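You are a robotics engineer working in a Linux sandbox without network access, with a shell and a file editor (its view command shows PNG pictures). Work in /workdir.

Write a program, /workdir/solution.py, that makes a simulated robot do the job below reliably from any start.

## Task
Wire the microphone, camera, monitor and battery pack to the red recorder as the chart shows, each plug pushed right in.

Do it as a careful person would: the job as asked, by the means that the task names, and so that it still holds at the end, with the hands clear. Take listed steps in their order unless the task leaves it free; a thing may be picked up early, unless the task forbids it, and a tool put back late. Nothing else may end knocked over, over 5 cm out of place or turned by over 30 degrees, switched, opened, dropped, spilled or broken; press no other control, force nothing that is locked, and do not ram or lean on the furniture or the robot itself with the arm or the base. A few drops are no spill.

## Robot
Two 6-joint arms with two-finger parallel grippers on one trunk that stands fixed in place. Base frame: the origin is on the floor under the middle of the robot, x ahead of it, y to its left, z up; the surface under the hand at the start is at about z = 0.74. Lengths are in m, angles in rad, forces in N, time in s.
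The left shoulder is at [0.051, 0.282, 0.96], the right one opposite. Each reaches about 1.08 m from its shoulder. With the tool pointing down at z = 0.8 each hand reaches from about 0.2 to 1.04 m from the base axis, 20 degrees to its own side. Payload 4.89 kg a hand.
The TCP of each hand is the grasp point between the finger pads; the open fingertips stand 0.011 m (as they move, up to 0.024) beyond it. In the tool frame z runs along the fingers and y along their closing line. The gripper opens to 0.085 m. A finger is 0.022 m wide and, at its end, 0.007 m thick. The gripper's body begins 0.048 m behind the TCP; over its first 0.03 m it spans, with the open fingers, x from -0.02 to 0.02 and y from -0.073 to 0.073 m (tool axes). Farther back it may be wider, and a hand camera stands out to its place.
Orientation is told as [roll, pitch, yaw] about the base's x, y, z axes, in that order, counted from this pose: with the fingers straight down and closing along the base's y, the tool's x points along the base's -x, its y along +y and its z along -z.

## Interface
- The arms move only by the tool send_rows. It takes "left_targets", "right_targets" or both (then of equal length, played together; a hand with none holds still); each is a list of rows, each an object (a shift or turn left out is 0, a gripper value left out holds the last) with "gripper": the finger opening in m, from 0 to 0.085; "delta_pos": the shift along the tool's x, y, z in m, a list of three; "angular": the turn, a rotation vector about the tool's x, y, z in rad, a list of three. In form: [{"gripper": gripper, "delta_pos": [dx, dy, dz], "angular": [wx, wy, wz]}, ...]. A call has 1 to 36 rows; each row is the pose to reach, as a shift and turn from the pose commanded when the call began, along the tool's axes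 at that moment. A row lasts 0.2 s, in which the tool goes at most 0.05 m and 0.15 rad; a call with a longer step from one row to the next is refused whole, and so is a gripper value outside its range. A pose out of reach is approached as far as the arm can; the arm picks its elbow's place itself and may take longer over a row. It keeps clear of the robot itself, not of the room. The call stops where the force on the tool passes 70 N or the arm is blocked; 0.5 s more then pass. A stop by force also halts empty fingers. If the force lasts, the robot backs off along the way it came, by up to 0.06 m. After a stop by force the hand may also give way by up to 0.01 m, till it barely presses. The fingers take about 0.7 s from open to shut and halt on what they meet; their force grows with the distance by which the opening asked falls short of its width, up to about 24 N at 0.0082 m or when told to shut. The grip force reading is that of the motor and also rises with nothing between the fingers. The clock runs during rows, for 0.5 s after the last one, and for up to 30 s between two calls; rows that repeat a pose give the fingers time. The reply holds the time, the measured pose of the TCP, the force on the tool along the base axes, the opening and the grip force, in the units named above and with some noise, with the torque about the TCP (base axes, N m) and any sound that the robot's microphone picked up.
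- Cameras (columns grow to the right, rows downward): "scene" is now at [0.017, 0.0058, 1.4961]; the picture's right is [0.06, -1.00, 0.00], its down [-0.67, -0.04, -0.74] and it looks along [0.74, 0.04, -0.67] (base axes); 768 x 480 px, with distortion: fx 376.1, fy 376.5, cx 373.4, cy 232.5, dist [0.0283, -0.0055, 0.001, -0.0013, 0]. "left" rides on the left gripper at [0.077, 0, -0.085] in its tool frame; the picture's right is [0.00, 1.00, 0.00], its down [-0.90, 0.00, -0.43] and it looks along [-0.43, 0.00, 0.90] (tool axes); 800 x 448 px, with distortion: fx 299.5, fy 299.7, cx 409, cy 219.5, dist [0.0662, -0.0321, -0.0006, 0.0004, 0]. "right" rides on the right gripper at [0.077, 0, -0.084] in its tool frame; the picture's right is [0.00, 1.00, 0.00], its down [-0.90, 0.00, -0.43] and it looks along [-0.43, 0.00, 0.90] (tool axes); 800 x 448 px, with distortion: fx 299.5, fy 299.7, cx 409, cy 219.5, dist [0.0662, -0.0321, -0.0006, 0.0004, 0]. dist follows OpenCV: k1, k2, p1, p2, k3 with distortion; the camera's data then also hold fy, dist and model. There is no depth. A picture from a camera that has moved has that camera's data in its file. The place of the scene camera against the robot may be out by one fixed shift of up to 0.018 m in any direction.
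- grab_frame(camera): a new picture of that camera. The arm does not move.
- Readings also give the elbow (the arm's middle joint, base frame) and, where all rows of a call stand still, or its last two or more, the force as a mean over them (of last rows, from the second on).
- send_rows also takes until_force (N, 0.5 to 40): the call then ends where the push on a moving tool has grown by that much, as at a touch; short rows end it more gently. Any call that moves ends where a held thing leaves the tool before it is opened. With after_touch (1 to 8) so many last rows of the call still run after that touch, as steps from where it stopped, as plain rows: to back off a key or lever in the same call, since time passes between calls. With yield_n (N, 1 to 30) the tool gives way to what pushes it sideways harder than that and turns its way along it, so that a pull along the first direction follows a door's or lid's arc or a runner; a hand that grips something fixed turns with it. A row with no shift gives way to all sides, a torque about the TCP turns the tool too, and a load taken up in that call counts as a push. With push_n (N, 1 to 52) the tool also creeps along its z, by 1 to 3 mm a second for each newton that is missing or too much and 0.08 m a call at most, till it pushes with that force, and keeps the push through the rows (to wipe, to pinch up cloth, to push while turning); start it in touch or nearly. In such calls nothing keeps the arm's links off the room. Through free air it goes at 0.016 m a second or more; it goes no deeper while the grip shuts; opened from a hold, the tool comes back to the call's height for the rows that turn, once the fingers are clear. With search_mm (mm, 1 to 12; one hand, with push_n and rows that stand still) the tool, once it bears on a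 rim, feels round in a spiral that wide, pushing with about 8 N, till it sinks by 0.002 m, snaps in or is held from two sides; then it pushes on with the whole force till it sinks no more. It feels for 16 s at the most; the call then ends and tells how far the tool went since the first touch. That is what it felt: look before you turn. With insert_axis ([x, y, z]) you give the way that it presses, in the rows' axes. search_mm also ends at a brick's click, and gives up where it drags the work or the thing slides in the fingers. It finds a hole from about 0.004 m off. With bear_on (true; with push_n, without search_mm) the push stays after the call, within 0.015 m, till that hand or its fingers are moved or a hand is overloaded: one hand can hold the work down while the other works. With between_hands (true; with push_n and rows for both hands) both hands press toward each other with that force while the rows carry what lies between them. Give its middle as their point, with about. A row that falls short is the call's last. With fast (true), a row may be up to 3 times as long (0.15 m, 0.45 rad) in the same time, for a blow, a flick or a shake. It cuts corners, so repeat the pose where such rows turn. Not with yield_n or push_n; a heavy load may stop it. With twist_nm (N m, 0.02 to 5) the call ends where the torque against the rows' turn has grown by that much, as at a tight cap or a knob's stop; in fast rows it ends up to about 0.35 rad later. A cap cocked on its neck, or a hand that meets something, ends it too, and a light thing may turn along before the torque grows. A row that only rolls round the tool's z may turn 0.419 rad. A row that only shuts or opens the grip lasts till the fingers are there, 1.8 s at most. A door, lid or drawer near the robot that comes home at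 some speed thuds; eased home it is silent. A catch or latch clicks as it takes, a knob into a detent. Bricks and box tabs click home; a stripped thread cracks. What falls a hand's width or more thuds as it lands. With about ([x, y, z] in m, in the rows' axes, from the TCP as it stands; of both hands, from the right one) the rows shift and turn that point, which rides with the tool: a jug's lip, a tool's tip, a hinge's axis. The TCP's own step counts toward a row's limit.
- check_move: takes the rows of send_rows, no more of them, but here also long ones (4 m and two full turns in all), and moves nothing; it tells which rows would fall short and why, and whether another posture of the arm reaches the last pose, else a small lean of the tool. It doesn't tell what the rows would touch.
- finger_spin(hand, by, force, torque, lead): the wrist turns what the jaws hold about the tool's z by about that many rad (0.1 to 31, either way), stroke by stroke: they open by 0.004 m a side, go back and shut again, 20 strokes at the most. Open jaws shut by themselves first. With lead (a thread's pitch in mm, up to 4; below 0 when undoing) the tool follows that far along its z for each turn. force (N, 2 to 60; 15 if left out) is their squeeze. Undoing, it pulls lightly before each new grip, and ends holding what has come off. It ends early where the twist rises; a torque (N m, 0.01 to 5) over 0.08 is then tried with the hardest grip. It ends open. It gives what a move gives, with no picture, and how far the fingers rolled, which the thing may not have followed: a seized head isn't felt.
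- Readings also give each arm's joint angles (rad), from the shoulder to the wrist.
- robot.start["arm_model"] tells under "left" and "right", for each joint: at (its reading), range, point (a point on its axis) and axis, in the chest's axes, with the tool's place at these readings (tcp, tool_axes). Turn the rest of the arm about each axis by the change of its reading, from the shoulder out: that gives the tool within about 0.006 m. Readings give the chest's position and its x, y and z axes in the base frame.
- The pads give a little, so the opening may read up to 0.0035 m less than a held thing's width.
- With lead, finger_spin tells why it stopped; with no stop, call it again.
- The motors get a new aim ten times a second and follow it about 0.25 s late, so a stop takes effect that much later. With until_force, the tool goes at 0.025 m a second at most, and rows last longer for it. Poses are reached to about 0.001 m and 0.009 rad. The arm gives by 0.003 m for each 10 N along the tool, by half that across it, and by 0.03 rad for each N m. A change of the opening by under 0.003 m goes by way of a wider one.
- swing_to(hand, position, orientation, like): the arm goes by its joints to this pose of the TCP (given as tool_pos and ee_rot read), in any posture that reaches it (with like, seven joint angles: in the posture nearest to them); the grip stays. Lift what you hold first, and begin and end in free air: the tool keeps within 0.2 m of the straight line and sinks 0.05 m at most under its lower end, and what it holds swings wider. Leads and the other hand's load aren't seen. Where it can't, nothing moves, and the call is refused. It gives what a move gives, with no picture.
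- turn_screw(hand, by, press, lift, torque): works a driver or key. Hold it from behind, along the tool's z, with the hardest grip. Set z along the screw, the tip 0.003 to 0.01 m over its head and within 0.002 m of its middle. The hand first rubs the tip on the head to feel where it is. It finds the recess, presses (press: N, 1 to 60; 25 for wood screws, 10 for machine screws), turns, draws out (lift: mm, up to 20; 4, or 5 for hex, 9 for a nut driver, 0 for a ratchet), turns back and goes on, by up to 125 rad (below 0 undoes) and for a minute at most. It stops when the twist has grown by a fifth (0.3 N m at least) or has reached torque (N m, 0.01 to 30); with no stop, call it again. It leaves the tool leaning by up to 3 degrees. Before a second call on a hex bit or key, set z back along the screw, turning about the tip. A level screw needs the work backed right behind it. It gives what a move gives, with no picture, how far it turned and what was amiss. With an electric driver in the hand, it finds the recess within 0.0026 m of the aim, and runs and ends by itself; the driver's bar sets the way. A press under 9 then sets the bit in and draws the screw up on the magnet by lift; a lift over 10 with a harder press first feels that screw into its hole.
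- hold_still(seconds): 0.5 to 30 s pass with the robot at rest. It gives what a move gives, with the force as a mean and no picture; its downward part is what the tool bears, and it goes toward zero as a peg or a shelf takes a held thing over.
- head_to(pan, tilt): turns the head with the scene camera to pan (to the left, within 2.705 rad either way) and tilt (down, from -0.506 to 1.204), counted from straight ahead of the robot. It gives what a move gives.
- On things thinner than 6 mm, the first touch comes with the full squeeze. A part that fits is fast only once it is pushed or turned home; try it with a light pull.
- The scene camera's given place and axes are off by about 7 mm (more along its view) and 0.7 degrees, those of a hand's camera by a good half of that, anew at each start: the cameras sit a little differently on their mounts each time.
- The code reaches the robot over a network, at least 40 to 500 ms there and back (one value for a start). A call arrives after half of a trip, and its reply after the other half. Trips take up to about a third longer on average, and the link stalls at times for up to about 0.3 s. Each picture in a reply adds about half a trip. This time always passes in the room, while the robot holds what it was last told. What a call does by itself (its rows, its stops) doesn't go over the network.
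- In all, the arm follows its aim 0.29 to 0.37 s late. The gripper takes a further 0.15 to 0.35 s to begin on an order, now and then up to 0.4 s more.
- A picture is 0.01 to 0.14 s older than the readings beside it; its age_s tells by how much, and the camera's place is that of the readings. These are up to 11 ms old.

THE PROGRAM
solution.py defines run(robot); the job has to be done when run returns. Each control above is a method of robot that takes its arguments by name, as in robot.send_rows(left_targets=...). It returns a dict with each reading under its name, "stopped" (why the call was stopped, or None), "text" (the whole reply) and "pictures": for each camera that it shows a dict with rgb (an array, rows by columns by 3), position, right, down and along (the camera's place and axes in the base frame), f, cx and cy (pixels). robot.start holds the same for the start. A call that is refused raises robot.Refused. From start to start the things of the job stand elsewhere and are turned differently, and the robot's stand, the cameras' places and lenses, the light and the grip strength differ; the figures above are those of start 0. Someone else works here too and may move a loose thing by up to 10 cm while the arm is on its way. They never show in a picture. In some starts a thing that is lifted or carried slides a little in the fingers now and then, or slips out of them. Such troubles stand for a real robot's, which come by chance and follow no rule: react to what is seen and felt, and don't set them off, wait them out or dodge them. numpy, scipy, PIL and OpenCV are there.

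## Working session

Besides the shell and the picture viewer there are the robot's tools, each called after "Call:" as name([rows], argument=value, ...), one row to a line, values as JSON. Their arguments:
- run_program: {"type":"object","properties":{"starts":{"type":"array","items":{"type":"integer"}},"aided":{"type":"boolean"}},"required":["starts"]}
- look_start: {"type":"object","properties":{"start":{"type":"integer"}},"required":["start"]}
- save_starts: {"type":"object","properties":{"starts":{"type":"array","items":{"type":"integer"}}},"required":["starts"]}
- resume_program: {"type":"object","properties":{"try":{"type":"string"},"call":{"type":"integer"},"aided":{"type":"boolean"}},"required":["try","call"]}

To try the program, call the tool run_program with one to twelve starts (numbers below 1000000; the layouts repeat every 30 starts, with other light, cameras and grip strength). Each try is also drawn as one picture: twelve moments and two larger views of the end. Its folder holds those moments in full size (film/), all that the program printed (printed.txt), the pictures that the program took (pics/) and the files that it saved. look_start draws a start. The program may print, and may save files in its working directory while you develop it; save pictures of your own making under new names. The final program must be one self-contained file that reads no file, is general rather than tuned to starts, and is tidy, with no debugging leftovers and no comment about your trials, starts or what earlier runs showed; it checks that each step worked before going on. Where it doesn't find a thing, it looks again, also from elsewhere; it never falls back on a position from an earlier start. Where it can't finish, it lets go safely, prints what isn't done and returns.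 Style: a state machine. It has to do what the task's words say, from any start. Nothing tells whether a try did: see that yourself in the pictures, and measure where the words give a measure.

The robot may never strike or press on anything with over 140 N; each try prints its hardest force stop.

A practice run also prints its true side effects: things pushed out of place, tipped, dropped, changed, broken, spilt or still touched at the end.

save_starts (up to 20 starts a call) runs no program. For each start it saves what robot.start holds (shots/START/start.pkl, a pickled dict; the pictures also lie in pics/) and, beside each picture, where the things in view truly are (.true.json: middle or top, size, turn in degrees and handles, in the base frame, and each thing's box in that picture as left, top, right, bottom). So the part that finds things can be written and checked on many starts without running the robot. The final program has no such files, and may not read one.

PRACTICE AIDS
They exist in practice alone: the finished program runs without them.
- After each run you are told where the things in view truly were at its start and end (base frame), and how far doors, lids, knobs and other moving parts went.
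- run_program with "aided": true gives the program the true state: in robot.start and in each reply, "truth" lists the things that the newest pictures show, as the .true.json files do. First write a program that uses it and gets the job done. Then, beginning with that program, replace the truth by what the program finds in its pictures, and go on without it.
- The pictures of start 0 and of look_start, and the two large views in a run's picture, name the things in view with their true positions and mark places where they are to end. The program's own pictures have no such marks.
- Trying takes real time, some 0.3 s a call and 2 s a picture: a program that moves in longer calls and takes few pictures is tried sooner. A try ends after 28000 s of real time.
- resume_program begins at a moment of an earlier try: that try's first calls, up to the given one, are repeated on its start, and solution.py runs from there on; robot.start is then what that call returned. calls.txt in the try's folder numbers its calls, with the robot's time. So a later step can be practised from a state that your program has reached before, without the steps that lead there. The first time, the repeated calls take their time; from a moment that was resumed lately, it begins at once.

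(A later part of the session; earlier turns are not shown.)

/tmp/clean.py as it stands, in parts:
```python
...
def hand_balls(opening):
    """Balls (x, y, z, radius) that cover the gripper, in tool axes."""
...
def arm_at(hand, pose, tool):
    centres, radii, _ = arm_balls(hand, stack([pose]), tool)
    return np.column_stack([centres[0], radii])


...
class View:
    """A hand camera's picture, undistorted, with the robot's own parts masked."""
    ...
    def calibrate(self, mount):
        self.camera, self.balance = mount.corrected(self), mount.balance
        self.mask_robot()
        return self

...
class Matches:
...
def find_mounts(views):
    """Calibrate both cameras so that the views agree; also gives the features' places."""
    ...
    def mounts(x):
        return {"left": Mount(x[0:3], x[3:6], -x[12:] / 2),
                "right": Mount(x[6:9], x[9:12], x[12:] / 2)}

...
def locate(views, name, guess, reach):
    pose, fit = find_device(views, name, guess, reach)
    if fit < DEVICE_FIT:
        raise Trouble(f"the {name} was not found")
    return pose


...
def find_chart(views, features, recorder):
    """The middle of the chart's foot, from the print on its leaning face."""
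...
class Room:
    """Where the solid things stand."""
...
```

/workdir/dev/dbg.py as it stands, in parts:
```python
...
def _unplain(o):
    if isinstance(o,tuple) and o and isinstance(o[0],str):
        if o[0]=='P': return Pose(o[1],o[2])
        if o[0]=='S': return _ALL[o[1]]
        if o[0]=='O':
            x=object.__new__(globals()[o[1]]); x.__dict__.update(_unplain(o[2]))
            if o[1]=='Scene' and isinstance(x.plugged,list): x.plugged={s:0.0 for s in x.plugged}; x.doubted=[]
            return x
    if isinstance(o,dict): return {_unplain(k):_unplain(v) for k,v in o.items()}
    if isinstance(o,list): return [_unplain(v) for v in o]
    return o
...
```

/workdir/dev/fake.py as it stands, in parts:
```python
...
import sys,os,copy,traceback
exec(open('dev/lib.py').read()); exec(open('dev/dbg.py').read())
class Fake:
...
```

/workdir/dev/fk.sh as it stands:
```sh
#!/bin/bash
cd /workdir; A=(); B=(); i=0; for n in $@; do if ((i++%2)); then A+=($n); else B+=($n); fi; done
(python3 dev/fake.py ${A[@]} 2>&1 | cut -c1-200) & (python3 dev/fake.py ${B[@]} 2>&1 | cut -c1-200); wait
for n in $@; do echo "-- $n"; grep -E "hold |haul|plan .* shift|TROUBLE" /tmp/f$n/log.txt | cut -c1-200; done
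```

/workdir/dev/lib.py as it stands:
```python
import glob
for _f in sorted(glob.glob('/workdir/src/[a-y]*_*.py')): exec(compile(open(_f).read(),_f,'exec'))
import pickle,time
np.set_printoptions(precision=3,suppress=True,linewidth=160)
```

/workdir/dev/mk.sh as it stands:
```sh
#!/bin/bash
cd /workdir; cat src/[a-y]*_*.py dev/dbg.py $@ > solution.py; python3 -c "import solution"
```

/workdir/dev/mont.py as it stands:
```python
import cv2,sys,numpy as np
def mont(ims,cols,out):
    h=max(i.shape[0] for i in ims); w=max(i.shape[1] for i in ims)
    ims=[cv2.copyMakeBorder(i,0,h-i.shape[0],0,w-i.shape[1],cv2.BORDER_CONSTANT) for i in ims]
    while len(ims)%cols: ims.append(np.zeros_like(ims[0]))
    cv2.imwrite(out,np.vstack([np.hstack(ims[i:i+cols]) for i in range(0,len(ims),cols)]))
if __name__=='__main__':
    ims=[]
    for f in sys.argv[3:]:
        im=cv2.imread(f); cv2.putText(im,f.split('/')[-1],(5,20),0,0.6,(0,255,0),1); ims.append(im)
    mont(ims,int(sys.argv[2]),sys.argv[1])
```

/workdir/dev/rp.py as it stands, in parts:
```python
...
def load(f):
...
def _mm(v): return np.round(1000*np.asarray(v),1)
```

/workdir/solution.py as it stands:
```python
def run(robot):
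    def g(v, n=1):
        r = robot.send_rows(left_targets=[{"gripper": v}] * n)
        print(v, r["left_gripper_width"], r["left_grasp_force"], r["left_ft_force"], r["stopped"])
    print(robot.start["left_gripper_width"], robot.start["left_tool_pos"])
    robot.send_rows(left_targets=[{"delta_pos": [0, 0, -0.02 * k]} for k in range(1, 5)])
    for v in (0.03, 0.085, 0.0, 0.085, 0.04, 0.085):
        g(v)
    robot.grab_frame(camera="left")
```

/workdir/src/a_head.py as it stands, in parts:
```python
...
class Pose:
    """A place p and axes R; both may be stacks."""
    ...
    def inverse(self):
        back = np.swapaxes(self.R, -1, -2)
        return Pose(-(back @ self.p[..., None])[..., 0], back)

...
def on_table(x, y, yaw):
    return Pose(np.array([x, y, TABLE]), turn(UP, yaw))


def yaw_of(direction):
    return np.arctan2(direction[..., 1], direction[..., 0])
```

```bash
cd /workdir && dev/mk.sh && timeout 400 dev/fk.sh 9 0 2>&1 | tail -30; rm -rf src_037; cp -r src src_037; cat src/[a-y]*_*.py > solution.py; python3 -c "import solution"; wc -l solution.py; grep -n -i -E "debug|_CAP|pickle|open\(|truth|start [0-9]" solution.py; tail -5 solution.py
```

```text
plugged 0 setbacks 0 calls 8 [] real 0s cpu 0s
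                  ~~~~~~~~~~^^^^^^^^^^^^^^
  File "/workdir/src/g2_scene.py", line 184, in plan
    moves += priced(self.plan_wiring(plug, socket), delay)
                    ~~~~~~~~~~~~~~~~^^^^^^^^^^^^^^
  File "/workdir/src/g2_scene.py", line 198, in plan_wiring
    for hand in self.hands:
                ^^^^^^^^^^
AttributeError: 'Scene' object has no attribute 'hands'. Did you mean: 'ends'?

sim 30 cpu 0
--- 9
plugged 0 setbacks 2 calls 95 [] real 17s cpu 17s
                  ~~~~~~~~~~^^^^^^^^^^^^^^
  File "/workdir/src/g2_scene.py", line 184, in plan
    moves += priced(self.plan_wiring(plug, socket), delay)
                    ~~~~~~~~~~~~~~~~^^^^^^^^^^^^^^
  File "/workdir/src/g2_scene.py", line 198, in plan_wiring
    for hand in self.hands:
                ^^^^^^^^^^
AttributeError: 'Scene' object has no attribute 'hands'. Did you mean: 'ends'?

sim 254 cpu 17
-- 9
   hold right across -0.0 z [ 0.44  0.37 -0.82]
   haul 4.0 [0.2, 0.0, 0.1, 0.0, 0.0, 0.0, 0.0, 0.0, 0.0] turns [24, 22, 31, 14, 19, 13, 13, 14, 2]
   haul 2.4 [0.0, 0.0, 0.1] turns [27, 28, 13]
   hold right across -0.0 z [ 0.44  0.37 -0.82]
   haul 7.7 [0.0, 0.0, 0.0, 0.1, 0.0, 0.2, 0.0, 0.0, 0.0, 0.0, 0.0, 0.0, 0.0, 0.0, 0.0, 0.1, 0.0, 0.0, 0.0, 0.0, 0.0, 0.0, 0.0, 0.0, 0.0] turns [10, 14, 20, 14, 10, 15, 1, 11, 1, 2, 2, 2, 2, 11, 2, 2,
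-- 0
2452 solution.py
        return self.look if self.arms.pops and self.setbacks < SETBACKS else None


def run(robot):
    Job(robot).run()
```

```bash
cd /workdir && python3 - <<'EOF'
s=open('dev/dbg.py').read()
s=s.replace("            return x\n    if isinstance(o,dict): return {_unplain","            if o[1]=='Scene' and 'hands' not in x.__dict__: x.hands=list(HANDS)\n            return x\n    if isinstance(o,dict): return {_unplain")
open('dev/dbg.py','w').write(s)
EOF
timeout 200 dev/fk.sh 9 0 2>&1 | cut -c1-150 | head -20; cat src/[a-y]*_*.py > solution.py; python3 -c "import solution"; grep -n "Scene(" solution.py; md5sum solution.py
```

```text
--- 0
All four leads are wired.
plugged 8 setbacks 0 calls 186 [] real 22s cpu 22s
sim 735 cpu 22
--- 9
All four leads are wired.
plugged 8 setbacks 2 calls 270 [] real 33s cpu 33s
sim 951 cpu 33
-- 9
   hold right across -0.0 z [ 0.44  0.37 -0.82]
   haul 4.0 [0.2, 0.0, 0.1, 0.0, 0.0, 0.0, 0.0, 0.0, 0.0] turns [24, 22, 31, 14, 19, 13, 13, 14, 2]
   haul 2.4 [0.0, 0.0, 0.1] turns [27, 28, 13]
   hold right across -0.0 z [ 0.44  0.37 -0.82]
   haul 7.7 [0.0, 0.0, 0.0, 0.1, 0.0, 0.2, 0.0, 0.0, 0.0, 0.0, 0.0, 0.0, 0.0, 0.0, 0.0, 0.1, 0.0, 0.0, 0.0, 0.0, 0.0, 0.0, 0.0, 0.0, 0.0] turns [10, 1
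-- 0
2205:        self.scene = Scene(Room(find_chart(views, features, devices["recorder"]), devices), self.hands)
646b723148814b5947c570347a39ea7f  solution.py
```

Call:
run_program(starts=[300,307,314,321,328,335,342,349,356,363,370,377], aided=false)

```text
start 300: the program ran to its end; ended at 816 s after 282 calls; force stops 0; side effects: none; picture: runs/037_start300/film.png
truly, at the start (base frame, m): red lead middle [0.925, -0.005, 0.743]; red plug middle [0.925, 0.255, 0.746], turned 0.0 degrees; red plug middle [0.925, -0.265, 0.746], turned 0.0 degrees; blue lead middle [0.804, 0.003, 0.743]; blue plug middle [0.789, 0.225, 0.746], turned 4.0 degrees; blue plug middle [0.82, -0.219, 0.746], turned 4.0 degrees; white lead middle [0.855, -0.005, 0.743]; white plug middle [0.855, 0.223, 0.746], turned 0.0 degrees; white plug middle [0.855, -0.233, 0.746], turned 0.0 degrees; yellow lead middle [0.891, -0.006, 0.743]; yellow plug middle [0.893, 0.252, 0.746], turned 0.0 degrees; yellow plug middle [0.89, -0.263, 0.746], turned 0.0 degrees; camera middle [0.676, 0.225, 0.781], turned -109.0 degrees; battery pack middle [0.721, -0.269, 0.771], turned -97.0 degrees; recorder middle [0.734, -0.029, 0.768], turned -99.0 degrees; microphone middle [0.815, 0.376, 0.82], turned -97.0 degrees
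truly, at the end (base frame, m): red lead middle [0.792, 0.198, 0.868]; red plug middle [0.779, 0.38, 0.781], turned 85.0 degrees; red plug middle [0.713, 0.045, 0.799], turned -83.0 degrees; blue lead middle [0.731, 0.125, 0.812]; blue plug middle [0.681, 0.208, 0.836], turned -18.0 degrees; blue plug middle [0.707, -0.001, 0.802], turned -8.0 degrees; white lead middle [0.75, -0.161, 0.821]; white plug middle [0.701, -0.047, 0.801], turned 67.0 degrees; white plug middle [0.694, -0.266, 0.818], turned -67.0 degrees; yellow lead middle [0.771, -0.228, 0.808]; yellow plug middle [0.695, -0.093, 0.802], turned 173.0 degrees; yellow plug middle [0.841, -0.392, 0.784], turned 179.0 degrees; battery pack middle [0.721, -0.269, 0.771], turned -97.0 degrees; camera middle [0.676, 0.225, 0.781], turned -109.0 degrees; thumb nut middle [0.715, 0.48, 0.753], turned -90.0 degrees; microphone middle [0.815, 0.376, 0.82], turned -97.0 degrees
All four leads are wired.

start 307: the program ran to its end; ended at 1938 s after 729 calls; force stops 0; side effects: none; picture: runs/037_start307/film.png
truly, at the start (base frame, m): red lead middle [0.992, -0.026, 0.744]; red plug middle [0.983, 0.233, 0.746], turned 2.0 degrees; red plug middle [1.002, -0.284, 0.746], turned 1.0 degrees; blue lead middle [0.92, -0.125, 0.743]; blue plug middle [0.92, 0.097, 0.746], turned 0.0 degrees; blue plug middle [0.92, -0.347, 0.746], turned 0.0 degrees; white lead middle [0.955, -0.105, 0.743]; white plug middle [0.955, 0.123, 0.746], turned 0.0 degrees; white plug middle [0.955, -0.333, 0.746], turned 0.0 degrees; yellow lead middle [0.992, -0.114, 0.743]; yellow plug middle [1.002, 0.144, 0.746], turned -3.0 degrees; yellow plug middle [0.99, -0.372, 0.746], turned -1.0 degrees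; camera middle [0.828, 0.085, 0.781], turned -79.0 degrees; microphone middle [0.83, 0.231, 0.82], turned -68.0 degrees; battery pack middle [0.834, -0.425, 0.771], turned -76.0 degrees; recorder middle [0.799, -0.153, 0.767], turned -73.0 degrees
truly, at the end (base frame, m): red lead middle [0.816, 0.016, 0.848]; red plug middle [0.866, -0.224, 0.801], turned -141.0 degrees; red plug middle [0.797, 0.217, 0.782], turned 89.0 degrees; blue lead middle [0.745, -0.007, 0.866]; blue plug middle [0.84, 0.074, 0.836], turned 11.0 degrees; blue plug middle [0.766, -0.139, 0.802], turned 16.0 degrees; white lead middle [0.85, -0.29, 0.825]; white plug middle [0.78, -0.182, 0.802], turned 92.0 degrees; white plug middle [0.809, -0.431, 0.818], turned -78.0 degrees; yellow lead middle [0.904, -0.314, 0.815]; yellow plug middle [0.795, -0.226, 0.803], turned -164.0 degrees; yellow plug middle [0.941, -0.5, 0.784], turned 171.0 degrees; thumb nut middle [0.815, 0.38, 0.753], turned -90.0 degrees; battery pack middle [0.834, -0.425, 0.771], turned -76.0 degrees; thumb nut middle [0.815, 0.44, 0.753], turned -90.0 degrees; microphone middle [0.83, 0.231, 0.82], turned -68.0 degrees
aim: no clear way for the right hand
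take: the yellow plug is not in the fingers
take: the yellow plug is not in the fingers
take: the yellow plug is not in the fingers
take: the yellow plug is not in the fingers
insert: the yellow plug in recorder SCREEN did not go in
take: the red plug is not where it was seen
take: the fingers met something on their way to the plug
take: the fingers met something on their way to the plug
aim: a move was stopped: stopped in row 3 (right hand): the force on the tool changed by as much as was asked; the commanded pose now lies on the row's line, as far along as the tool got
choose: no loose plug is seen within reach
Not done: red plug in recorder MIC

start 314: the program ran to its end; ended at 1476 s after 498 calls; force stops 0; side effects: none; picture: runs/037_start314/film.png
truly, at the start (base frame, m): red lead middle [0.943, -0.115, 0.744]; red plug middle [0.934, 0.144, 0.746], turned 2.0 degrees; red plug middle [0.954, -0.374, 0.749], turned 0.0 degrees; blue lead middle [0.82, -0.125, 0.743]; blue plug middle [0.82, 0.097, 0.746], turned 0.0 degrees; blue plug middle [0.82, -0.347, 0.746], turned 0.0 degrees; white lead middle [0.855, -0.105, 0.743]; white plug middle [0.855, 0.123, 0.746], turned 0.0 degrees; white plug middle [0.855, -0.333, 0.746], turned 0.0 degrees; yellow lead middle [0.89, -0.098, 0.743]; yellow plug middle [0.891, 0.16, 0.746], turned 0.0 degrees; yellow plug middle [0.889, -0.355, 0.746], turned 0.0 degrees; camera middle [0.715, 0.155, 0.781], turned -126.0 degrees; battery pack middle [0.692, -0.329, 0.771], turned -88.0 degrees; thumb nut middle [0.715, 0.38, 0.753], turned -90.0 degrees; recorder middle [0.73, -0.114, 0.767], turned -90.0 degrees
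truly, at the end (base frame, m): red lead middle [0.762, 0.086, 0.852]; red plug middle [0.857, 0.264, 0.781], turned -59.0 degrees; red plug middle [0.701, -0.045, 0.799], turned 149.0 degrees; blue lead middle [0.755, 0.028, 0.852]; blue plug middle [0.715, 0.137, 0.836], turned 144.0 degrees; blue plug middle [0.702, -0.091, 0.802], turned 0.0 degrees; white lead middle [0.751, -0.229, 0.865]; white plug middle [0.701, -0.137, 0.802], turned 74.0 degrees; white plug middle [0.667, -0.33, 0.817], turned -43.0 degrees; yellow lead middle [0.813, -0.344, 0.845]; yellow plug middle [0.701, -0.183, 0.802], turned 2.0 degrees; yellow plug middle [0.846, -0.503, 0.784], turned 174.0 degrees; battery pack middle [0.692, -0.329, 0.771], turned -88.0 degrees; thumb nut middle [0.715, 0.38, 0.753], turned -90.0 degrees; thumb nut middle [0.715, 0.44, 0.753], turned -90.0 degrees; white spacer middle [0.78, 0.38, 0.757], turned -90.0 degrees
take_caught: the fingers hold more than the red plug
take: the fingers met something on their way to the plug
take: the white plug is not in the fingers
insert: the yellow plug in recorder SCREEN did not go in
All four leads are wired.

start 321: the program ran to its end; ended at 1741 s after 743 calls; force stops 0; side effects: none; picture: runs/037_start321/film.png
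truly, at the start (base frame, m): red lead middle [0.964, -0.017, 0.746]; red plug middle [0.954, 0.243, 0.746], turned 1.0 degrees; red plug middle [0.971, -0.277, 0.748], turned 1.0 degrees; blue lead middle [0.818, -0.008, 0.743]; blue plug middle [0.82, 0.215, 0.746], turned -1.0 degrees; blue plug middle [0.815, -0.23, 0.746], turned -1.0 degrees; white lead middle [0.855, -0.005, 0.743]; white plug middle [0.855, 0.223, 0.746], turned 0.0 degrees; white plug middle [0.855, -0.233, 0.746], turned 0.0 degrees; yellow lead middle [0.892, -0.022, 0.743]; yellow plug middle [0.893, 0.235, 0.746], turned 0.0 degrees; yellow plug middle [0.893, -0.28, 0.746], turned 0.0 degrees; battery pack middle [0.673, -0.25, 0.771], turned -78.0 degrees; camera middle [0.708, 0.187, 0.781], turned -54.0 degrees; monitor middle [0.878, -0.402, 0.795], turned -111.0 degrees; recorder middle [0.716, -0.015, 0.767], turned -87.0 degrees
truly, at the end (base frame, m): red lead middle [0.695, -0.019, 0.805]; red plug middle [0.684, 0.052, 0.799], turned 170.0 degrees; red plug middle [0.695, -0.124, 0.759], turned 89.0 degrees; blue lead middle [0.69, 0.104, 0.927]; blue plug middle [0.723, 0.182, 0.837], turned -144.0 degrees; blue plug middle [0.686, 0.007, 0.802], turned 3.0 degrees; white lead middle [0.706, -0.138, 0.822]; white plug middle [0.688, -0.039, 0.802], turned 77.0 degrees; white plug middle [0.647, -0.255, 0.817], turned -48.0 degrees; yellow lead middle [0.809, -0.238, 0.81]; yellow plug middle [0.692, -0.085, 0.802], turned 3.0 degrees; yellow plug middle [0.846, -0.388, 0.784], turned 159.0 degrees; camera middle [0.708, 0.187, 0.781], turned -54.0 degrees; battery pack middle [0.673, -0.25, 0.771], turned -78.0 degrees; recorder middle [0.716, -0.015, 0.767], turned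 -87.0 degrees; microphone middle [0.815, 0.351, 0.82], turned -115.0 degrees
take: the red plug is not where it was seen
take: the red plug is not in the fingers
insert: the blue plug in camera OUT did not go in
choose: no loose plug is seen within reach
choose: no loose plug is seen within reach
choose: no loose plug is seen within reach
choose: no loose plug is seen within reach
choose: no loose plug is seen within reach
choose: no loose plug is seen within reach
choose: no loose plug is seen within reach
choose: no loose plug is seen within reach
choose: no loose plug is seen within reach
choose: no loose plug is seen within reach
choose: no loose plug is seen within reach
choose: no loose plug is seen within reach
Not done: red plug in microphone OUT

start 328: the program ran to its end; ended at 911 s after 325 calls; force stops 0; side effects: none; picture: runs/037_start328/film.png
truly, at the start (base frame, m): red lead middle [0.926, 0.007, 0.743]; red plug middle [0.929, 0.267, 0.746], turned -1.0 degrees; red plug middle [0.922, -0.253, 0.746], turned -1.0 degrees; blue lead middle [0.779, -0.075, 0.743]; blue plug middle [0.794, 0.146, 0.746], turned -3.0 degrees; blue plug middle [0.758, -0.296, 0.746], turned -5.0 degrees; white lead middle [0.855, -0.053, 0.743]; white plug middle [0.867, 0.175, 0.746], turned -3.0 degrees; white plug middle [0.843, -0.28, 0.746], turned -3.0 degrees; yellow lead middle [0.889, -0.013, 0.743]; yellow plug middle [0.891, 0.244, 0.746], turned 0.0 degrees; yellow plug middle [0.888, -0.271, 0.746], turned 0.0 degrees; camera middle [0.722, 0.27, 0.781], turned -78.0 degrees; thumb nut middle [0.715, 0.48, 0.753], turned -90.0 degrees; white spacer middle [0.78, 0.48, 0.757], turned -90.0 degrees; microphone middle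 [0.874, 0.365, 0.82], turned -96.0 degrees
truly, at the end (base frame, m): red lead middle [0.808, 0.183, 0.865]; red plug middle [0.839, 0.369, 0.782], turned 37.0 degrees; red plug middle [0.697, 0.054, 0.799], turned -89.0 degrees; blue lead middle [0.749, 0.13, 0.826]; blue plug middle [0.735, 0.258, 0.836], turned 12.0 degrees; blue plug middle [0.697, 0.008, 0.802], turned 0.0 degrees; white lead middle [0.717, -0.185, 0.857]; white plug middle [0.696, -0.038, 0.802], turned 77.0 degrees; white plug middle [0.642, -0.326, 0.817], turned -81.0 degrees; yellow lead middle [0.81, -0.24, 0.832]; yellow plug middle [0.697, -0.084, 0.802], turned 0.0 degrees; yellow plug middle [0.839, -0.384, 0.784], turned 151.0 degrees; battery pack middle [0.668, -0.329, 0.771], turned -96.0 degrees; camera middle [0.722, 0.27, 0.781], turned -78.0 degrees; thumb nut middle [0.715, 0.48, 0.753], turned -90.0 degrees; thumb nut middle [0.715, 0.54, 0.753], turned -90.0 degrees
aim: a move was stopped: stopped in row 2 (right hand): the held thing left the tool; the commanded pose is now the measured one
All four leads are wired.

start 335: the program ran to its end; ended at 844 s after 284 calls; force stops 0; side effects: none; picture: runs/037_start335/film.png
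truly, at the start (base frame, m): red lead middle [0.925, -0.005, 0.743]; red plug middle [0.925, 0.255, 0.746], turned 0.0 degrees; red plug middle [0.925, -0.265, 0.746], turned 0.0 degrees; blue lead middle [0.82, -0.025, 0.743]; blue plug middle [0.82, 0.197, 0.746], turned 0.0 degrees; blue plug middle [0.82, -0.247, 0.746], turned 0.0 degrees; white lead middle [0.855, -0.005, 0.743]; white plug middle [0.855, 0.223, 0.746], turned 0.0 degrees; white plug middle [0.855, -0.233, 0.746], turned 0.0 degrees; yellow lead middle [0.89, -0.015, 0.743]; yellow plug middle [0.89, 0.242, 0.746], turned 0.0 degrees; yellow plug middle [0.89, -0.272, 0.746], turned 0.0 degrees; camera middle [0.721, 0.22, 0.781], turned -83.0 degrees; microphone middle [0.778, 0.369, 0.82], turned -73.0 degrees; battery pack middle [0.692, -0.273, 0.771], turned -100.0 degrees; recorder middle [0.699, -0.048, 0.767], turned -99.0 degrees
truly, at the end (base frame, m): red lead middle [0.758, 0.175, 0.875]; red plug middle [0.743, 0.359, 0.781], turned 46.0 degrees; red plug middle [0.682, 0.025, 0.799], turned -84.0 degrees; blue lead middle [0.749, 0.081, 0.886]; blue plug middle [0.733, 0.208, 0.836], turned 7.0 degrees; blue plug middle [0.675, -0.021, 0.802], turned -9.0 degrees; white lead middle [0.727, -0.162, 0.834]; white plug middle [0.667, -0.066, 0.802], turned 65.0 degrees; white plug middle [0.666, -0.269, 0.818], turned -57.0 degrees; yellow lead middle [0.792, -0.24, 0.814]; yellow plug middle [0.661, -0.111, 0.802], turned -8.0 degrees; yellow plug middle [0.837, -0.378, 0.784], turned -177.0 degrees; battery pack middle [0.692, -0.273, 0.771], turned -100.0 degrees; camera middle [0.721, 0.22, 0.781], turned -83.0 degrees; microphone middle [0.778, 0.369, 0.82], turned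 -73.0 degrees; thumb nut middle [0.715, 0.48, 0.753], turned -90.0 degrees
All four leads are wired.

start 342: the program ran to its end; ended at 814 s after 330 calls; force stops 0; side effects: none; picture: runs/037_start342/film.png
truly, at the start (base frame, m): red lead middle [0.949, 0.091, 0.744]; red plug middle [0.992, 0.346, 0.746], turned -10.0 degrees; red plug middle [0.906, -0.165, 0.746], turned -9.0 degrees; blue lead middle [0.798, -0.026, 0.743]; blue plug middle [0.781, 0.196, 0.746], turned 4.0 degrees; blue plug middle [0.815, -0.248, 0.746], turned 4.0 degrees; white lead middle [0.845, -0.023, 0.743]; white plug middle [0.833, 0.205, 0.746], turned 3.0 degrees; white plug middle [0.855, -0.25, 0.746], turned 3.0 degrees; yellow lead middle [0.89, -0.015, 0.743]; yellow plug middle [0.89, 0.242, 0.746], turned 0.0 degrees; yellow plug middle [0.89, -0.272, 0.746], turned 0.0 degrees; camera middle [0.681, 0.257, 0.781], turned -90.0 degrees; battery pack middle [0.672, -0.216, 0.771], turned -73.0 degrees; microphone middle [0.831, 0.357, 0.82], turned -80.0 degrees; thumb nut middle [0.715, 0.48, 0.753], turned -90.0 degrees
truly, at the end (base frame, m): red lead middle [0.785, 0.216, 0.858]; red plug middle [0.795, 0.351, 0.781], turned 146.0 degrees; red plug middle [0.689, 0.059, 0.799], turned -2.0 degrees; blue lead middle [0.743, 0.124, 0.873]; blue plug middle [0.691, 0.244, 0.836], turned 0.0 degrees; blue plug middle [0.689, 0.012, 0.802], turned 0.0 degrees; white lead middle [0.733, -0.126, 0.856]; white plug middle [0.687, -0.033, 0.802], turned 74.0 degrees; white plug middle [0.646, -0.224, 0.818], turned -43.0 degrees; yellow lead middle [0.814, -0.23, 0.83]; yellow plug middle [0.687, -0.079, 0.802], turned 0.0 degrees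; yellow plug middle [0.872, -0.383, 0.784], turned 164.0 degrees; camera middle [0.681, 0.257, 0.781], turned -90.0 degrees; battery pack middle [0.672, -0.216, 0.771], turned -73.0 degrees; thumb nut middle [0.715, 0.48, 0.753], turned -90.0 degrees; thumb nut middle [0.715, 0.54, 0.753], turned -90.0 degrees
All four leads are wired.

start 349: the program ran to its end; ended at 1594 s after 737 calls; force stops 0; side effects: none; picture: runs/037_start349/film.png
truly, at the start (base frame, m): red lead middle [0.958, -0.067, 0.745]; red plug middle [0.966, 0.193, 0.746], turned -1.0 degrees; red plug middle [0.951, -0.326, 0.748], turned -4.0 degrees; blue lead middle [0.812, -0.066, 0.743]; blue plug middle [0.809, 0.157, 0.746], turned 1.0 degrees; blue plug middle [0.815, -0.288, 0.746], turned 1.0 degrees; white lead middle [0.857, -0.074, 0.743]; white plug middle [0.857, 0.154, 0.746], turned 0.0 degrees; white plug middle [0.856, -0.302, 0.746], turned 0.0 degrees; yellow lead middle [0.89, -0.065, 0.743]; yellow plug middle [0.89, 0.192, 0.746], turned 0.0 degrees; yellow plug middle [0.89, -0.322, 0.746], turned 0.0 degrees; battery pack middle [0.677, -0.272, 0.771], turned -63.0 degrees; monitor middle [0.841, -0.429, 0.795], turned -92.0 degrees; camera middle [0.713, 0.182, 0.781], turned -77.0 degrees; recorder middle [0.717, -0.078, 0.767], turned -104.0 degrees
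truly, at the end (base frame, m): red lead middle [0.774, 0.137, 0.832]; red plug middle [0.854, 0.311, 0.781], turned 20.0 degrees; red plug middle [0.707, -0.004, 0.799], turned 75.0 degrees; blue lead middle [0.751, 0.062, 0.839]; blue plug middle [0.726, 0.17, 0.836], turned 12.0 degrees; blue plug middle [0.696, -0.05, 0.802], turned -14.0 degrees; white lead middle [0.747, -0.154, 0.798]; white plug middle [0.821, 0.036, 0.746], turned -10.0 degrees; white plug middle [0.653, -0.284, 0.817], turned -17.0 degrees; yellow lead middle [0.784, -0.283, 0.819]; yellow plug middle [0.674, -0.138, 0.802], turned -13.0 degrees; yellow plug middle [0.805, -0.427, 0.784], turned 179.0 degrees; battery pack middle [0.677, -0.272, 0.771], turned -63.0 degrees; camera middle [0.713, 0.181, 0.781], turned -78.0 degrees; recorder middle [0.717, -0.078, 0.767], turned -104.0 degrees; monitor middle [0.841, -0.429, 0.795], turned -92.0 degrees
take: the red plug is not in the fingers
choose: no loose plug is seen within reach
choose: no loose plug is seen within reach
take: the fingers met something on their way to the plug
take: the white plug is not in the fingers
choose: no loose plug is seen within reach
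choose: no loose plug is seen within reach
choose: no loose plug is seen within reach
choose: no loose plug is seen within reach
take: the white plug is not in the fingers
choose: no loose plug is seen within reach
choose: no loose plug is seen within reach
choose: no loose plug is seen within reach
Not done: white plug in recorder POWER

start 356: the program ran to its end; ended at 1330 s after 458 calls; force stops 0; side effects: none; picture: runs/037_start356/film.png
truly, at the start (base frame, m): red lead middle [1.05, -0.01, 0.744]; red plug middle [1.05, 0.25, 0.747], turned 0.0 degrees; red plug middle [1.059, -0.269, 0.747], turned 11.0 degrees; blue lead middle [0.892, -0.12, 0.743]; blue plug middle [0.912, 0.101, 0.749], turned -8.0 degrees; blue plug middle [0.884, -0.343, 0.746], turned -2.0 degrees; white lead middle [0.881, -0.02, 0.743]; white plug middle [0.909, 0.206, 0.746], turned -8.0 degrees; white plug middle [0.852, -0.246, 0.746], turned -7.0 degrees; yellow lead middle [0.99, -0.015, 0.743]; yellow plug middle [0.99, 0.242, 0.746], turned 0.0 degrees; yellow plug middle [0.99, -0.272, 0.746], turned 0.0 degrees; battery pack middle [0.773, -0.212, 0.771], turned -92.0 degrees; camera middle [0.798, 0.191, 0.781], turned -58.0 degrees
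truly, at the end (base frame, m): red lead middle [0.839, 0.175, 0.869]; red plug middle [0.861, 0.356, 0.781], turned 139.0 degrees; red plug middle [0.762, 0.047, 0.8], turned 158.0 degrees; blue lead middle [0.844, 0.082, 0.857]; blue plug middle [0.814, 0.186, 0.836], turned 33.0 degrees; blue plug middle [0.768, 0.001, 0.802], turned 5.0 degrees; white lead middle [0.827, -0.123, 0.861]; white plug middle [0.772, -0.044, 0.802], turned 81.0 degrees; white plug middle [0.747, -0.212, 0.817], turned -30.0 degrees; yellow lead middle [0.899, -0.238, 0.835]; yellow plug middle [0.777, -0.09, 0.802], turned 7.0 degrees; yellow plug middle [0.946, -0.396, 0.784], turned -167.0 degrees; battery pack middle [0.773, -0.212, 0.771], turned -92.0 degrees; camera middle [0.798, 0.191, 0.781], turned -58.0 degrees; thumb nut middle [0.815, 0.48, 0.753], turned -90.0 degrees; thumb nut middle [0.815, 0.54, 0.753], turned -90.0 degrees
lead_round: the red plug is not where it was seen
All four leads are wired.

start 363: the program ran to its end; ended at 883 s after 296 calls; force stops 0; side effects: none; picture: runs/037_start363/film.png
truly, at the start (base frame, m): red lead middle [0.933, -0.024, 0.743]; red plug middle [0.961, 0.234, 0.746], turned -6.0 degrees; red plug middle [0.904, -0.282, 0.746], turned -6.0 degrees; blue lead middle [0.82, -0.125, 0.743]; blue plug middle [0.82, 0.097, 0.746], turned 0.0 degrees; blue plug middle [0.82, -0.347, 0.746], turned 0.0 degrees; white lead middle [0.855, -0.105, 0.743]; white plug middle [0.855, 0.123, 0.746], turned 0.0 degrees; white plug middle [0.855, -0.333, 0.746], turned 0.0 degrees; yellow lead middle [0.89, -0.115, 0.743]; yellow plug middle [0.89, 0.142, 0.746], turned 0.0 degrees; yellow plug middle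 [0.89, -0.372, 0.746], turned 0.0 degrees; battery pack middle [0.72, -0.383, 0.771], turned -55.0 degrees; recorder middle [0.717, -0.106, 0.767], turned -85.0 degrees; monitor middle [0.869, -0.509, 0.795], turned -99.0 degrees
truly, at the end (base frame, m): red lead middle [0.795, 0.097, 0.88]; red plug middle [0.837, 0.271, 0.781], turned 24.0 degrees; red plug middle [0.682, -0.04, 0.799], turned -100.0 degrees; blue lead middle [0.75, 0.023, 0.893]; blue plug middle [0.728, 0.143, 0.836], turned -12.0 degrees; blue plug middle [0.687, -0.087, 0.802], turned 5.0 degrees; white lead middle [0.746, -0.255, 0.862]; white plug middle [0.689, -0.132, 0.802], turned 80.0 degrees; white plug middle [0.698, -0.399, 0.818], turned -56.0 degrees; yellow lead middle [0.807, -0.34, 0.835]; yellow plug middle [0.694, -0.178, 0.802], turned 7.0 degrees; yellow plug middle [0.833, -0.503, 0.784], turned 171.0 degrees; battery pack middle [0.72, -0.383, 0.771], turned -55.0 degrees; thumb nut middle [0.715, 0.38, 0.753], turned -90.0 degrees; thumb nut middle [0.715, 0.44, 0.753], turned -90.0 degrees; white spacer middle [0.78, 0.38, 0.757], turned -90.0 degrees
All four leads are wired.

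start 370: the program ran to its end; ended at 1206 s after 480 calls; force stops 0; side effects: none; picture: runs/037_start370/film.png
truly, at the start (base frame, m): red lead middle [0.925, -0.005, 0.743]; red plug middle [0.925, 0.255, 0.746], turned 0.0 degrees; red plug middle [0.925, -0.265, 0.746], turned 0.0 degrees; blue lead middle [0.81, -0.061, 0.743]; blue plug middle [0.811, 0.162, 0.746], turned 0.0 degrees; blue plug middle [0.806, -0.284, 0.746], turned -1.0 degrees; white lead middle [0.798, 0.084, 0.743]; white plug middle [0.799, 0.312, 0.746], turned 0.0 degrees; white plug middle [0.799, -0.143, 0.746], turned 0.0 degrees; yellow lead middle [0.889, -0.011, 0.743]; yellow plug middle [0.889, 0.246, 0.746], turned 0.0 degrees; yellow plug middle [0.889, -0.269, 0.746], turned 0.0 degrees; battery pack middle [0.707, -0.288, 0.771], turned -108.0 degrees; camera middle [0.717, 0.289, 0.781], turned -92.0 degrees; monitor middle [0.893, -0.395, 0.795], turned -83.0 degrees; thumb nut middle [0.715, 0.48, 0.753], turned -90.0 degrees
truly, at the end (base frame, m): red lead middle [0.824, 0.169, 0.858]; red plug middle [0.855, 0.349, 0.781], turned 38.0 degrees; red plug middle [0.695, 0.053, 0.799], turned -90.0 degrees; blue lead middle [0.647, 0.14, 0.85]; blue plug middle [0.725, 0.274, 0.837], turned -2.0 degrees; blue plug middle [0.691, 0.008, 0.804], turned 0.0 degrees; white lead middle [0.756, -0.149, 0.798]; white plug middle [0.681, -0.28, 0.817], turned -79.0 degrees; yellow lead middle [0.809, -0.239, 0.82]; yellow plug middle [0.695, -0.085, 0.802], turned 1.0 degrees; yellow plug middle [0.858, -0.399, 0.784], turned -172.0 degrees; camera middle [0.717, 0.289, 0.781], turned -92.0 degrees; recorder middle [0.723, -0.016,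 0.767], turned -90.0 degrees; battery pack middle [0.707, -0.288, 0.771], turned -108.0 degrees; microphone middle [0.891, 0.352, 0.82], turned -84.0 degrees; thumb nut middle [0.715, 0.48, 0.753], turned -90.0 degrees
let_go: a move was stopped: stopped in row 2 (right hand): the force on the tool changed by as much as was asked; the commanded pose now lies on the row's line, as far along as the tool got
recover: a move was stopped: stopped in row 2 (right hand): the force on the tool changed by as much as was asked; the commanded pose now lies on the row's line, as far along as the tool got
recover: a move was stopped: stopped in row 2 (right hand): the force on the tool changed by as much as was asked; the commanded pose now lies on the row's line, as far along as the tool got
recover: a move was stopped: stopped in row 2 (right hand): the force on the tool changed by as much as was asked; the commanded pose now lies on the row's line, as far along as the tool got
choose: no loose plug is seen within reach
choose: no loose plug is seen within reach
choose: no loose plug is seen within reach
choose: no loose plug is seen within reach
choose: no loose plug is seen within reach
choose: no loose plug is seen within reach
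choose: no loose plug is seen within reach
choose: no loose plug is seen within reach
take: the white plug is not in the fingers
choose: no loose plug is seen within reach
choose: no loose plug is seen within reach
choose: no loose plug is seen within reach
Not done: white plug in recorder POWER

start 377: the program ran to its end; ended at 1969 s after 632 calls; force stops 0; side effects: none; picture: runs/037_start377/film.png
truly, at the start (base frame, m): red lead middle [1.017, -0.058, 0.746]; red plug middle [1.012, 0.203, 0.746], turned 1.0 degrees; red plug middle [1.02, -0.319, 0.746], turned 1.0 degrees; blue lead middle [0.87, -0.075, 0.743]; blue plug middle [0.87, 0.147, 0.746], turned 0.0 degrees; blue plug middle [0.87, -0.297, 0.746], turned 0.0 degrees; white lead middle [0.905, -0.055, 0.743]; white plug middle [0.905, 0.173, 0.746], turned 0.0 degrees; white plug middle [0.905, -0.283, 0.746], turned 0.0 degrees; yellow lead middle [0.94, -0.065, 0.743]; yellow plug middle [0.94, 0.192, 0.746], turned 0.0 degrees; yellow plug middle [0.94, -0.322, 0.746], turned 0.0 degrees; battery pack middle [0.727, -0.31, 0.771], turned -114.0 degrees; monitor middle [0.912, -0.438, 0.795], turned -75.0 degrees; camera middle [0.768, 0.24, 0.781], turned -100.0 degrees; recorder middle [0.772, -0.056, 0.767], turned -85.0 degrees
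truly, at the end (base frame, m): red lead middle [0.923, 0.194, 0.769]; red plug middle [0.901, 0.305, 0.781], turned 121.0 degrees; red plug middle [0.936, -0.036, 0.746], turned 177.0 degrees; blue lead middle [0.796, 0.092, 0.866]; blue plug middle [0.775, 0.225, 0.836], turned -9.0 degrees; blue plug middle [0.741, -0.035, 0.802], turned 4.0 degrees; white lead middle [0.782, -0.188, 0.834]; white plug middle [0.742, -0.081, 0.801], turned 77.0 degrees; white plug middle [0.704, -0.3, 0.817], turned -68.0 degrees; yellow lead middle [0.842, -0.278, 0.809]; yellow plug middle [0.744, -0.127, 0.802], turned 2.0 degrees; yellow plug middle [0.865, -0.448, 0.784], turned -150.0 degrees; battery pack middle [0.727, -0.31, 0.771], turned -114.0 degrees; thumb nut middle [0.765, 0.43, 0.753], turned -90.0 degrees; camera middle [0.768, 0.24, 0.781], turned -101.0 degrees; thumb nut middle [0.765, 0.49, 0.753], turned -90.0 degrees
lead_round: the red lead is stuck fast
take: the blue plug is not in the fingers
insert: the blue plug in camera OUT did not go in
insert: the yellow plug in recorder SCREEN did not go in
Not done: red plug in recorder MIC
```

```bash
cd /workdir; ls runs/037_start349 runs/037_start349/film; ls runs/037_start349/pics | tail -5; cat runs/037_start349/pics/$(ls runs/037_start349/pics | grep json | tail -1) | head -c 900; echo; tail -3 runs/037_start349/calls.txt; python3 - <<'EOF'
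import cv2,glob,numpy as np
for s in (307,321,349,370,377):
    im=cv2.imread(f'runs/037_start{s}/film.png'); print(im.shape)
EOF
```

```text
runs/037_start349:
calls.txt
film
film.png
pics
printed.txt
solution.py

runs/037_start349/film:
00_0s.png
01_49s.png
02_101s.png
03_147s.png
04_245s.png
05_351s.png
06_552s.png
07_768s.png
08_958s.png
09_1130s.png
10_1400s.png
11_1594s.png
795_right.png
797_left.json
797_left.png
798_right.json
798_right.png
{"position": [0.5933, -0.2762, 1.0858], "right": [-0.2752, 0.9614, 0.01], "down": [0.7224, 0.1999, 0.6619], "along": [0.6344, 0.1894, -0.7495], "f": 299.5, "cx": 409.0, "cy": 219.5, "fy": 299.7, "dist": [0.0662, -0.0321, -0.0006, 0.0004, 0], "model": "radial", "age_s": 0.092}
735 1593.6 s send_rows
736 1593.7 s grab_frame
737 1593.8 s grab_frame
(1000, 1280, 3)
(1000, 1280, 3)
(1000, 1280, 3)
(1000, 1280, 3)
(1000, 1280, 3)
```

View /workdir/runs/037_start349/film.png

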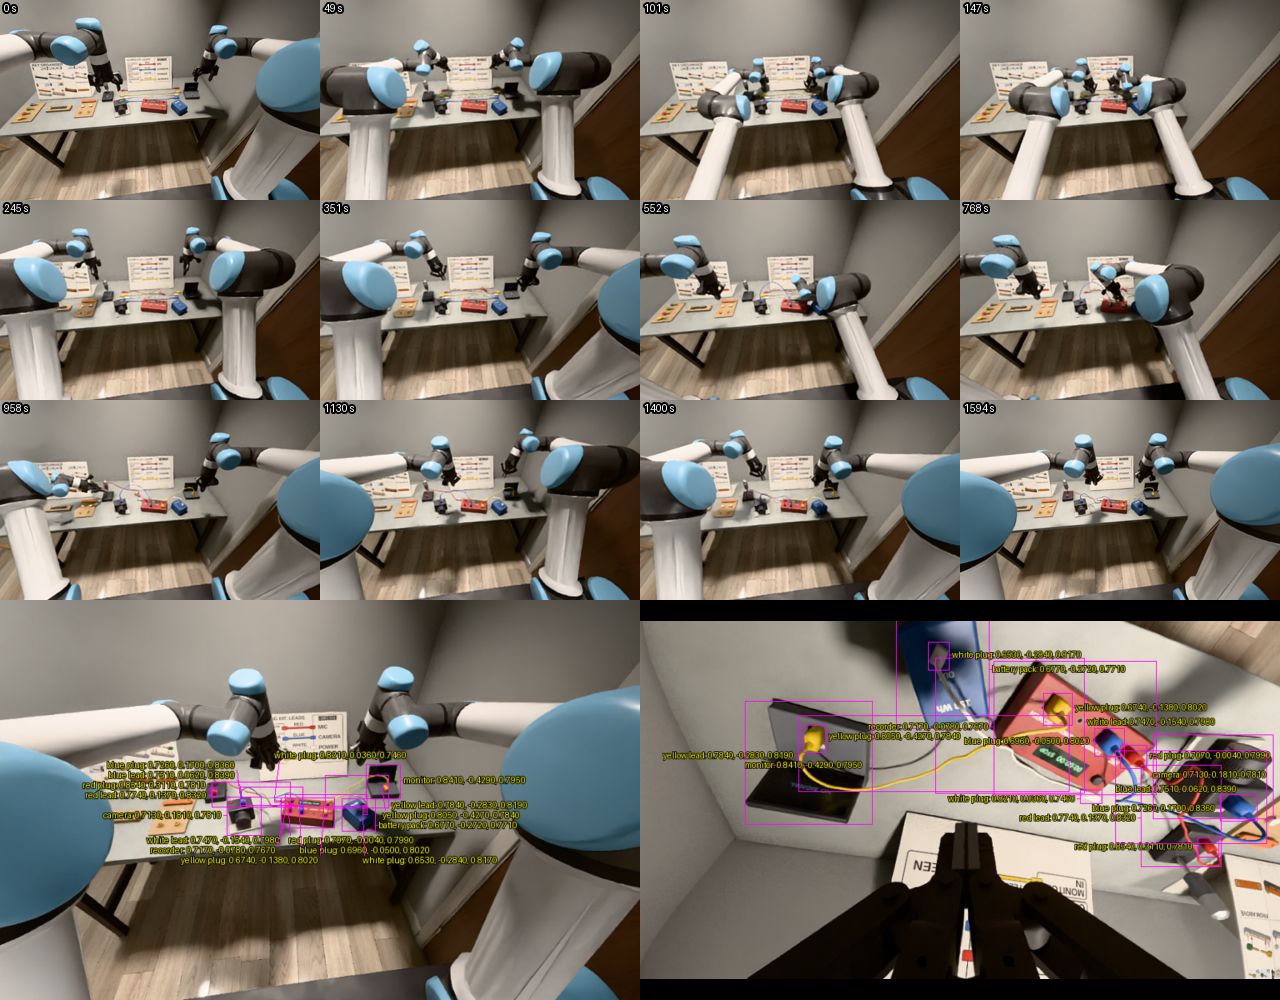

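```bash
cd /workdir && cat > dev/rc.py <<'EOF'
# replay of a clean run from its pictures
exec(open('/workdir/dev/lib.py').read()); exec(open('/workdir/dev/rp.py').read())
import json,os
a_=np.arctan2(0.43,0.90)
CT=Pose(np.array([0.077,0,-0.0845]),np.column_stack([[0,1,0],[-np.cos(a_),0,-np.sin(a_)],[-np.sin(a_),0,np.cos(a_)]]))
def pic(f):
    p=json.load(open(f)); p['rgb']=cv2.imread(f[:-4]+'png')[...,::-1].copy()
    R=np.column_stack([p['right'],p['down'],p['along']]); R=Rotation.from_matrix(R).as_matrix()
    return p, Pose(np.array(p['position']),R)@CT.inverse()
def groups(run,s):
    d=f'/workdir/runs/{run:03d}_start{s}'
    fs=sorted(glob.glob(d+'/pics/*.json')); fs=[f for f in fs if 'scene' not in f and not os.path.basename(f).startswith('000') and 'true' not in f]
    calls=[l.split() for l in open(d+'/calls.txt') if l[0].isdigit()]
    gr=[(int(c[0]),float(c[1])) for c in calls if c[3]=='grab_frame']
    assert len(gr)==len(fs),(len(gr),len(fs))
    out=[]; i=0
    while i<len(fs):
        if i+1<len(fs) and gr[i+1][0]==gr[i][0]+1:
            if out and out[-1][0]=='tour' and gr[i][0]-out[-1][3]<=3 and len(out[-1][2])<12: out[-1][2]+=fs[i:i+2]; out[-1][3]=gr[i+1][0]
            else: out.append(['tour',gr[i],fs[i:i+2],gr[i+1][0]])
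            i+=2
        else: out.append(['close',gr[i],fs[i:i+1],gr[i][0]]); i+=1
    return out
def views(fs,mounts=None):
    V=[]
    for l,r in zip(fs[::2],fs[1::2]):
        P={'left':pic(l),'right':pic(r)}
        for h in HANDS:
            v=View(h,P[h][0],P[h][1],0.0,np.vstack([arm_at(h,P[h][1],np.zeros((0,4))),arm_at(OTHER[h],P[OTHER[h]][1],hand_balls(0))]))
            V.append(v.calibrate(mounts[h]) if mounts else v)
    return V
def base(G):
    V=views(G[0][2]); mounts,feat=find_mounts(V); V=[v.calibrate(mounts[v.hand]) for v in V]
    dev={n:locate(V,n,on_table(0.83,-0.03,-np.pi/2),(0.55,0.2)) for n in FACE}
    return mounts,Room(find_chart(V,feat,dev['recorder']),dev)
def show(sc):
    for c in LEADS: print('    ',c,[(_mm(p.p).round().astype(int).tolist(), int(np.degrees(yaw_of(p.R[:,2]))), round(float(p.R[2,2]),2)) for p in sc.loose[c]],end=';')
    print()
EOF
cat > /tmp/g.py <<'EOF'
exec(open('/workdir/dev/rc.py').read())
for s in (307,321,349,370,377):
    G=groups(37,s); print('####',s); line=''
    for k,g in enumerate(G):
        if g[0]=='tour': line+=f' [{k}:T{len(g[2])} t{g[1][1]:.0f}]'
        else:
            p,t=pic(g[2][0]); q=_mm(t.p+0.05*t.R[:,2]).round().astype(int); line+=f' {g[2][0].split("_")[-1][0]}({q[0]},{q[1]},{q[2]})'
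    print(line)
EOF
python3 /tmp/g.py
```

```text
#### 307
 [0:T12 t6] r(918,-342,756) r(761,-117,856) [3:T6 t92] l(929,57,755) [5:T6 t174] l(744,173,758) l(844,57,883) [8:T6 t250] r(956,-327,761) r(821,-424,867) [11:T6 t336] r(988,-364,756) [13:T6 t404] r(986,-368,758) r(937,-507,828) [16:T6 t504] r(979,-78,765) [18:T6 t568] r(1003,-76,758) [20:T6 t648] r(947,-196,762) [22:T12 t708] r(963,-189,760) [24:T6 t785] r(981,-239,753) [26:T6 t861] r(920,-209,761) [28:T12 t921] r(931,-205,758) r(784,-210,855) [31:T12 t1126] r(839,-273,756) r(787,-209,849) [34:T6 t1239] r(924,-180,750) [36:T6 t1314] r(914,-125,758) r(795,-178,852) [39:T6 t1404] r(826,-285,754) [41:T6 t1454] r(882,-262,758) [43:T6 t1516] r(887,-262,758) [45:T6 t1574] r(884,-263,756) [47:T6 t1666] r(956,-125,749) r(816,212,835) [50:T6 t1788] r(885,-220,805) [52:T12 t1864] [53:T12 t1901]
#### 321
 [0:T12 t6] l(956,242,749) r(972,-276,751) [3:T12 t227] r(865,-61,760) [5:T6 t275] r(858,-60,759) [7:T6 t312] r(813,-226,755) r(686,22,848) [10:T12 t385] l(820,207,759) l(735,170,883) [13:T12 t582] r(852,-231,752) r(660,-240,866) [16:T12 t679] l(808,94,757) l(739,159,893) [19:T6 t834] r(889,-277,753) r(838,-403,830) [22:T12 t915] r(902,29,755) [24:T6 t1006] r(880,-63,755) r(690,-95,845) [27:T6 t1095] r(827,65,751) r(716,-45,858) [30:T12 t1186] r(794,-148,759) r(709,46,858) [33:T12 t1326] [34:T12 t1362] [35:T12 t1398] [36:T12 t1433] [37:T12 t1469] [38:T12 t1506] [39:T12 t1539] [40:T12 t1574] [41:T12 t1613] [42:T12 t1649] [43:T12 t1684] [44:T12 t1719]
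#### 349
 [0:T12 t6] [1:T12 t35] l(964,192,750) r(949,-325,749) [4:T12 t233] r(871,-175,753) [6:T12 t294] l(907,98,752) [8:T12 t352] r(812,-283,753) r(700,-33,850) [11:T6 t442] l(804,151,754) l(728,152,888) [14:T6 t520] r(855,-296,759) r(655,-269,867) [17:T12 t600] r(887,-319,755) r(802,-439,834) [20:T12 t698] r(883,-28,756) r(668,-147,847) [23:T12 t798] r(918,-203,757) [25:T12 t885] l(943,143,758) l(853,296,839) [28:T12 t989] l(867,49,757) l(723,-6,854) [31:T12 t1095] [32:T12 t1134] [33:T6 t1172] l(836,283,770) [35:T6 t1231] l(836,286,770) [37:T12 t1295] [38:T12 t1331] [39:T12 t1368] [40:T12 t1404] [41:T6 t1441] l(846,274,779) [43:T12 t1499] [44:T12 t1534] [45:T12 t1571]
#### 370
 [0:T12 t6] r(806,-280,755) r(692,25,848) [3:T6 t110] l(807,158,759) l(727,260,883) [6:T6 t189] r(795,-138,757) r(700,-274,873) [9:T6 t278] r(885,-265,755) r(858,-415,833) [12:T6 t374] r(891,-2,753) r(694,-98,846) [15:T12 t495] l(920,252,755) l(861,330,836) [18:T6 t628] l(901,-97,754) l(713,53,854) [21:T6 t724] [22:T12 t749] [23:T12 t790] [24:T12 t832] [25:T6 t873] [26:T12 t897] [27:T12 t939] [28:T12 t981] [29:T6 t1022] l(838,320,776) [31:T12 t1092] [32:T12 t1135] [33:T12 t1180]
#### 377
 [0:T12 t7] l(1011,204,753) r(1021,-316,752) [3:T12 t199] r(972,-291,752) l(976,207,755) [6:T12 t531] r(891,-314,755) [8:T6 t616] l(914,36,761) [10:T6 t684] r(857,-293,757) [12:T6 t741] r(870,-294,754) r(739,-14,858) [15:T6 t827] l(830,144,757) l(776,205,893) [18:T6 t1029] r(899,-279,755) r(721,-290,863) [21:T6 t1126] r(877,-19,754) [23:T6 t1234] l(680,215,758) l(776,212,886) [26:T6 t1336] r(929,-326,756) r(874,-458,826) [29:T6 t1442] r(907,-37,756) r(750,-136,847) [32:T6 t1634] r(913,-30,761) r(746,-138,846) [35:T6 t1730] r(865,37,755) r(764,-87,852) [38:T6 t1848] l(925,135,754) l(911,288,838) [41:T6 t1945]
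```

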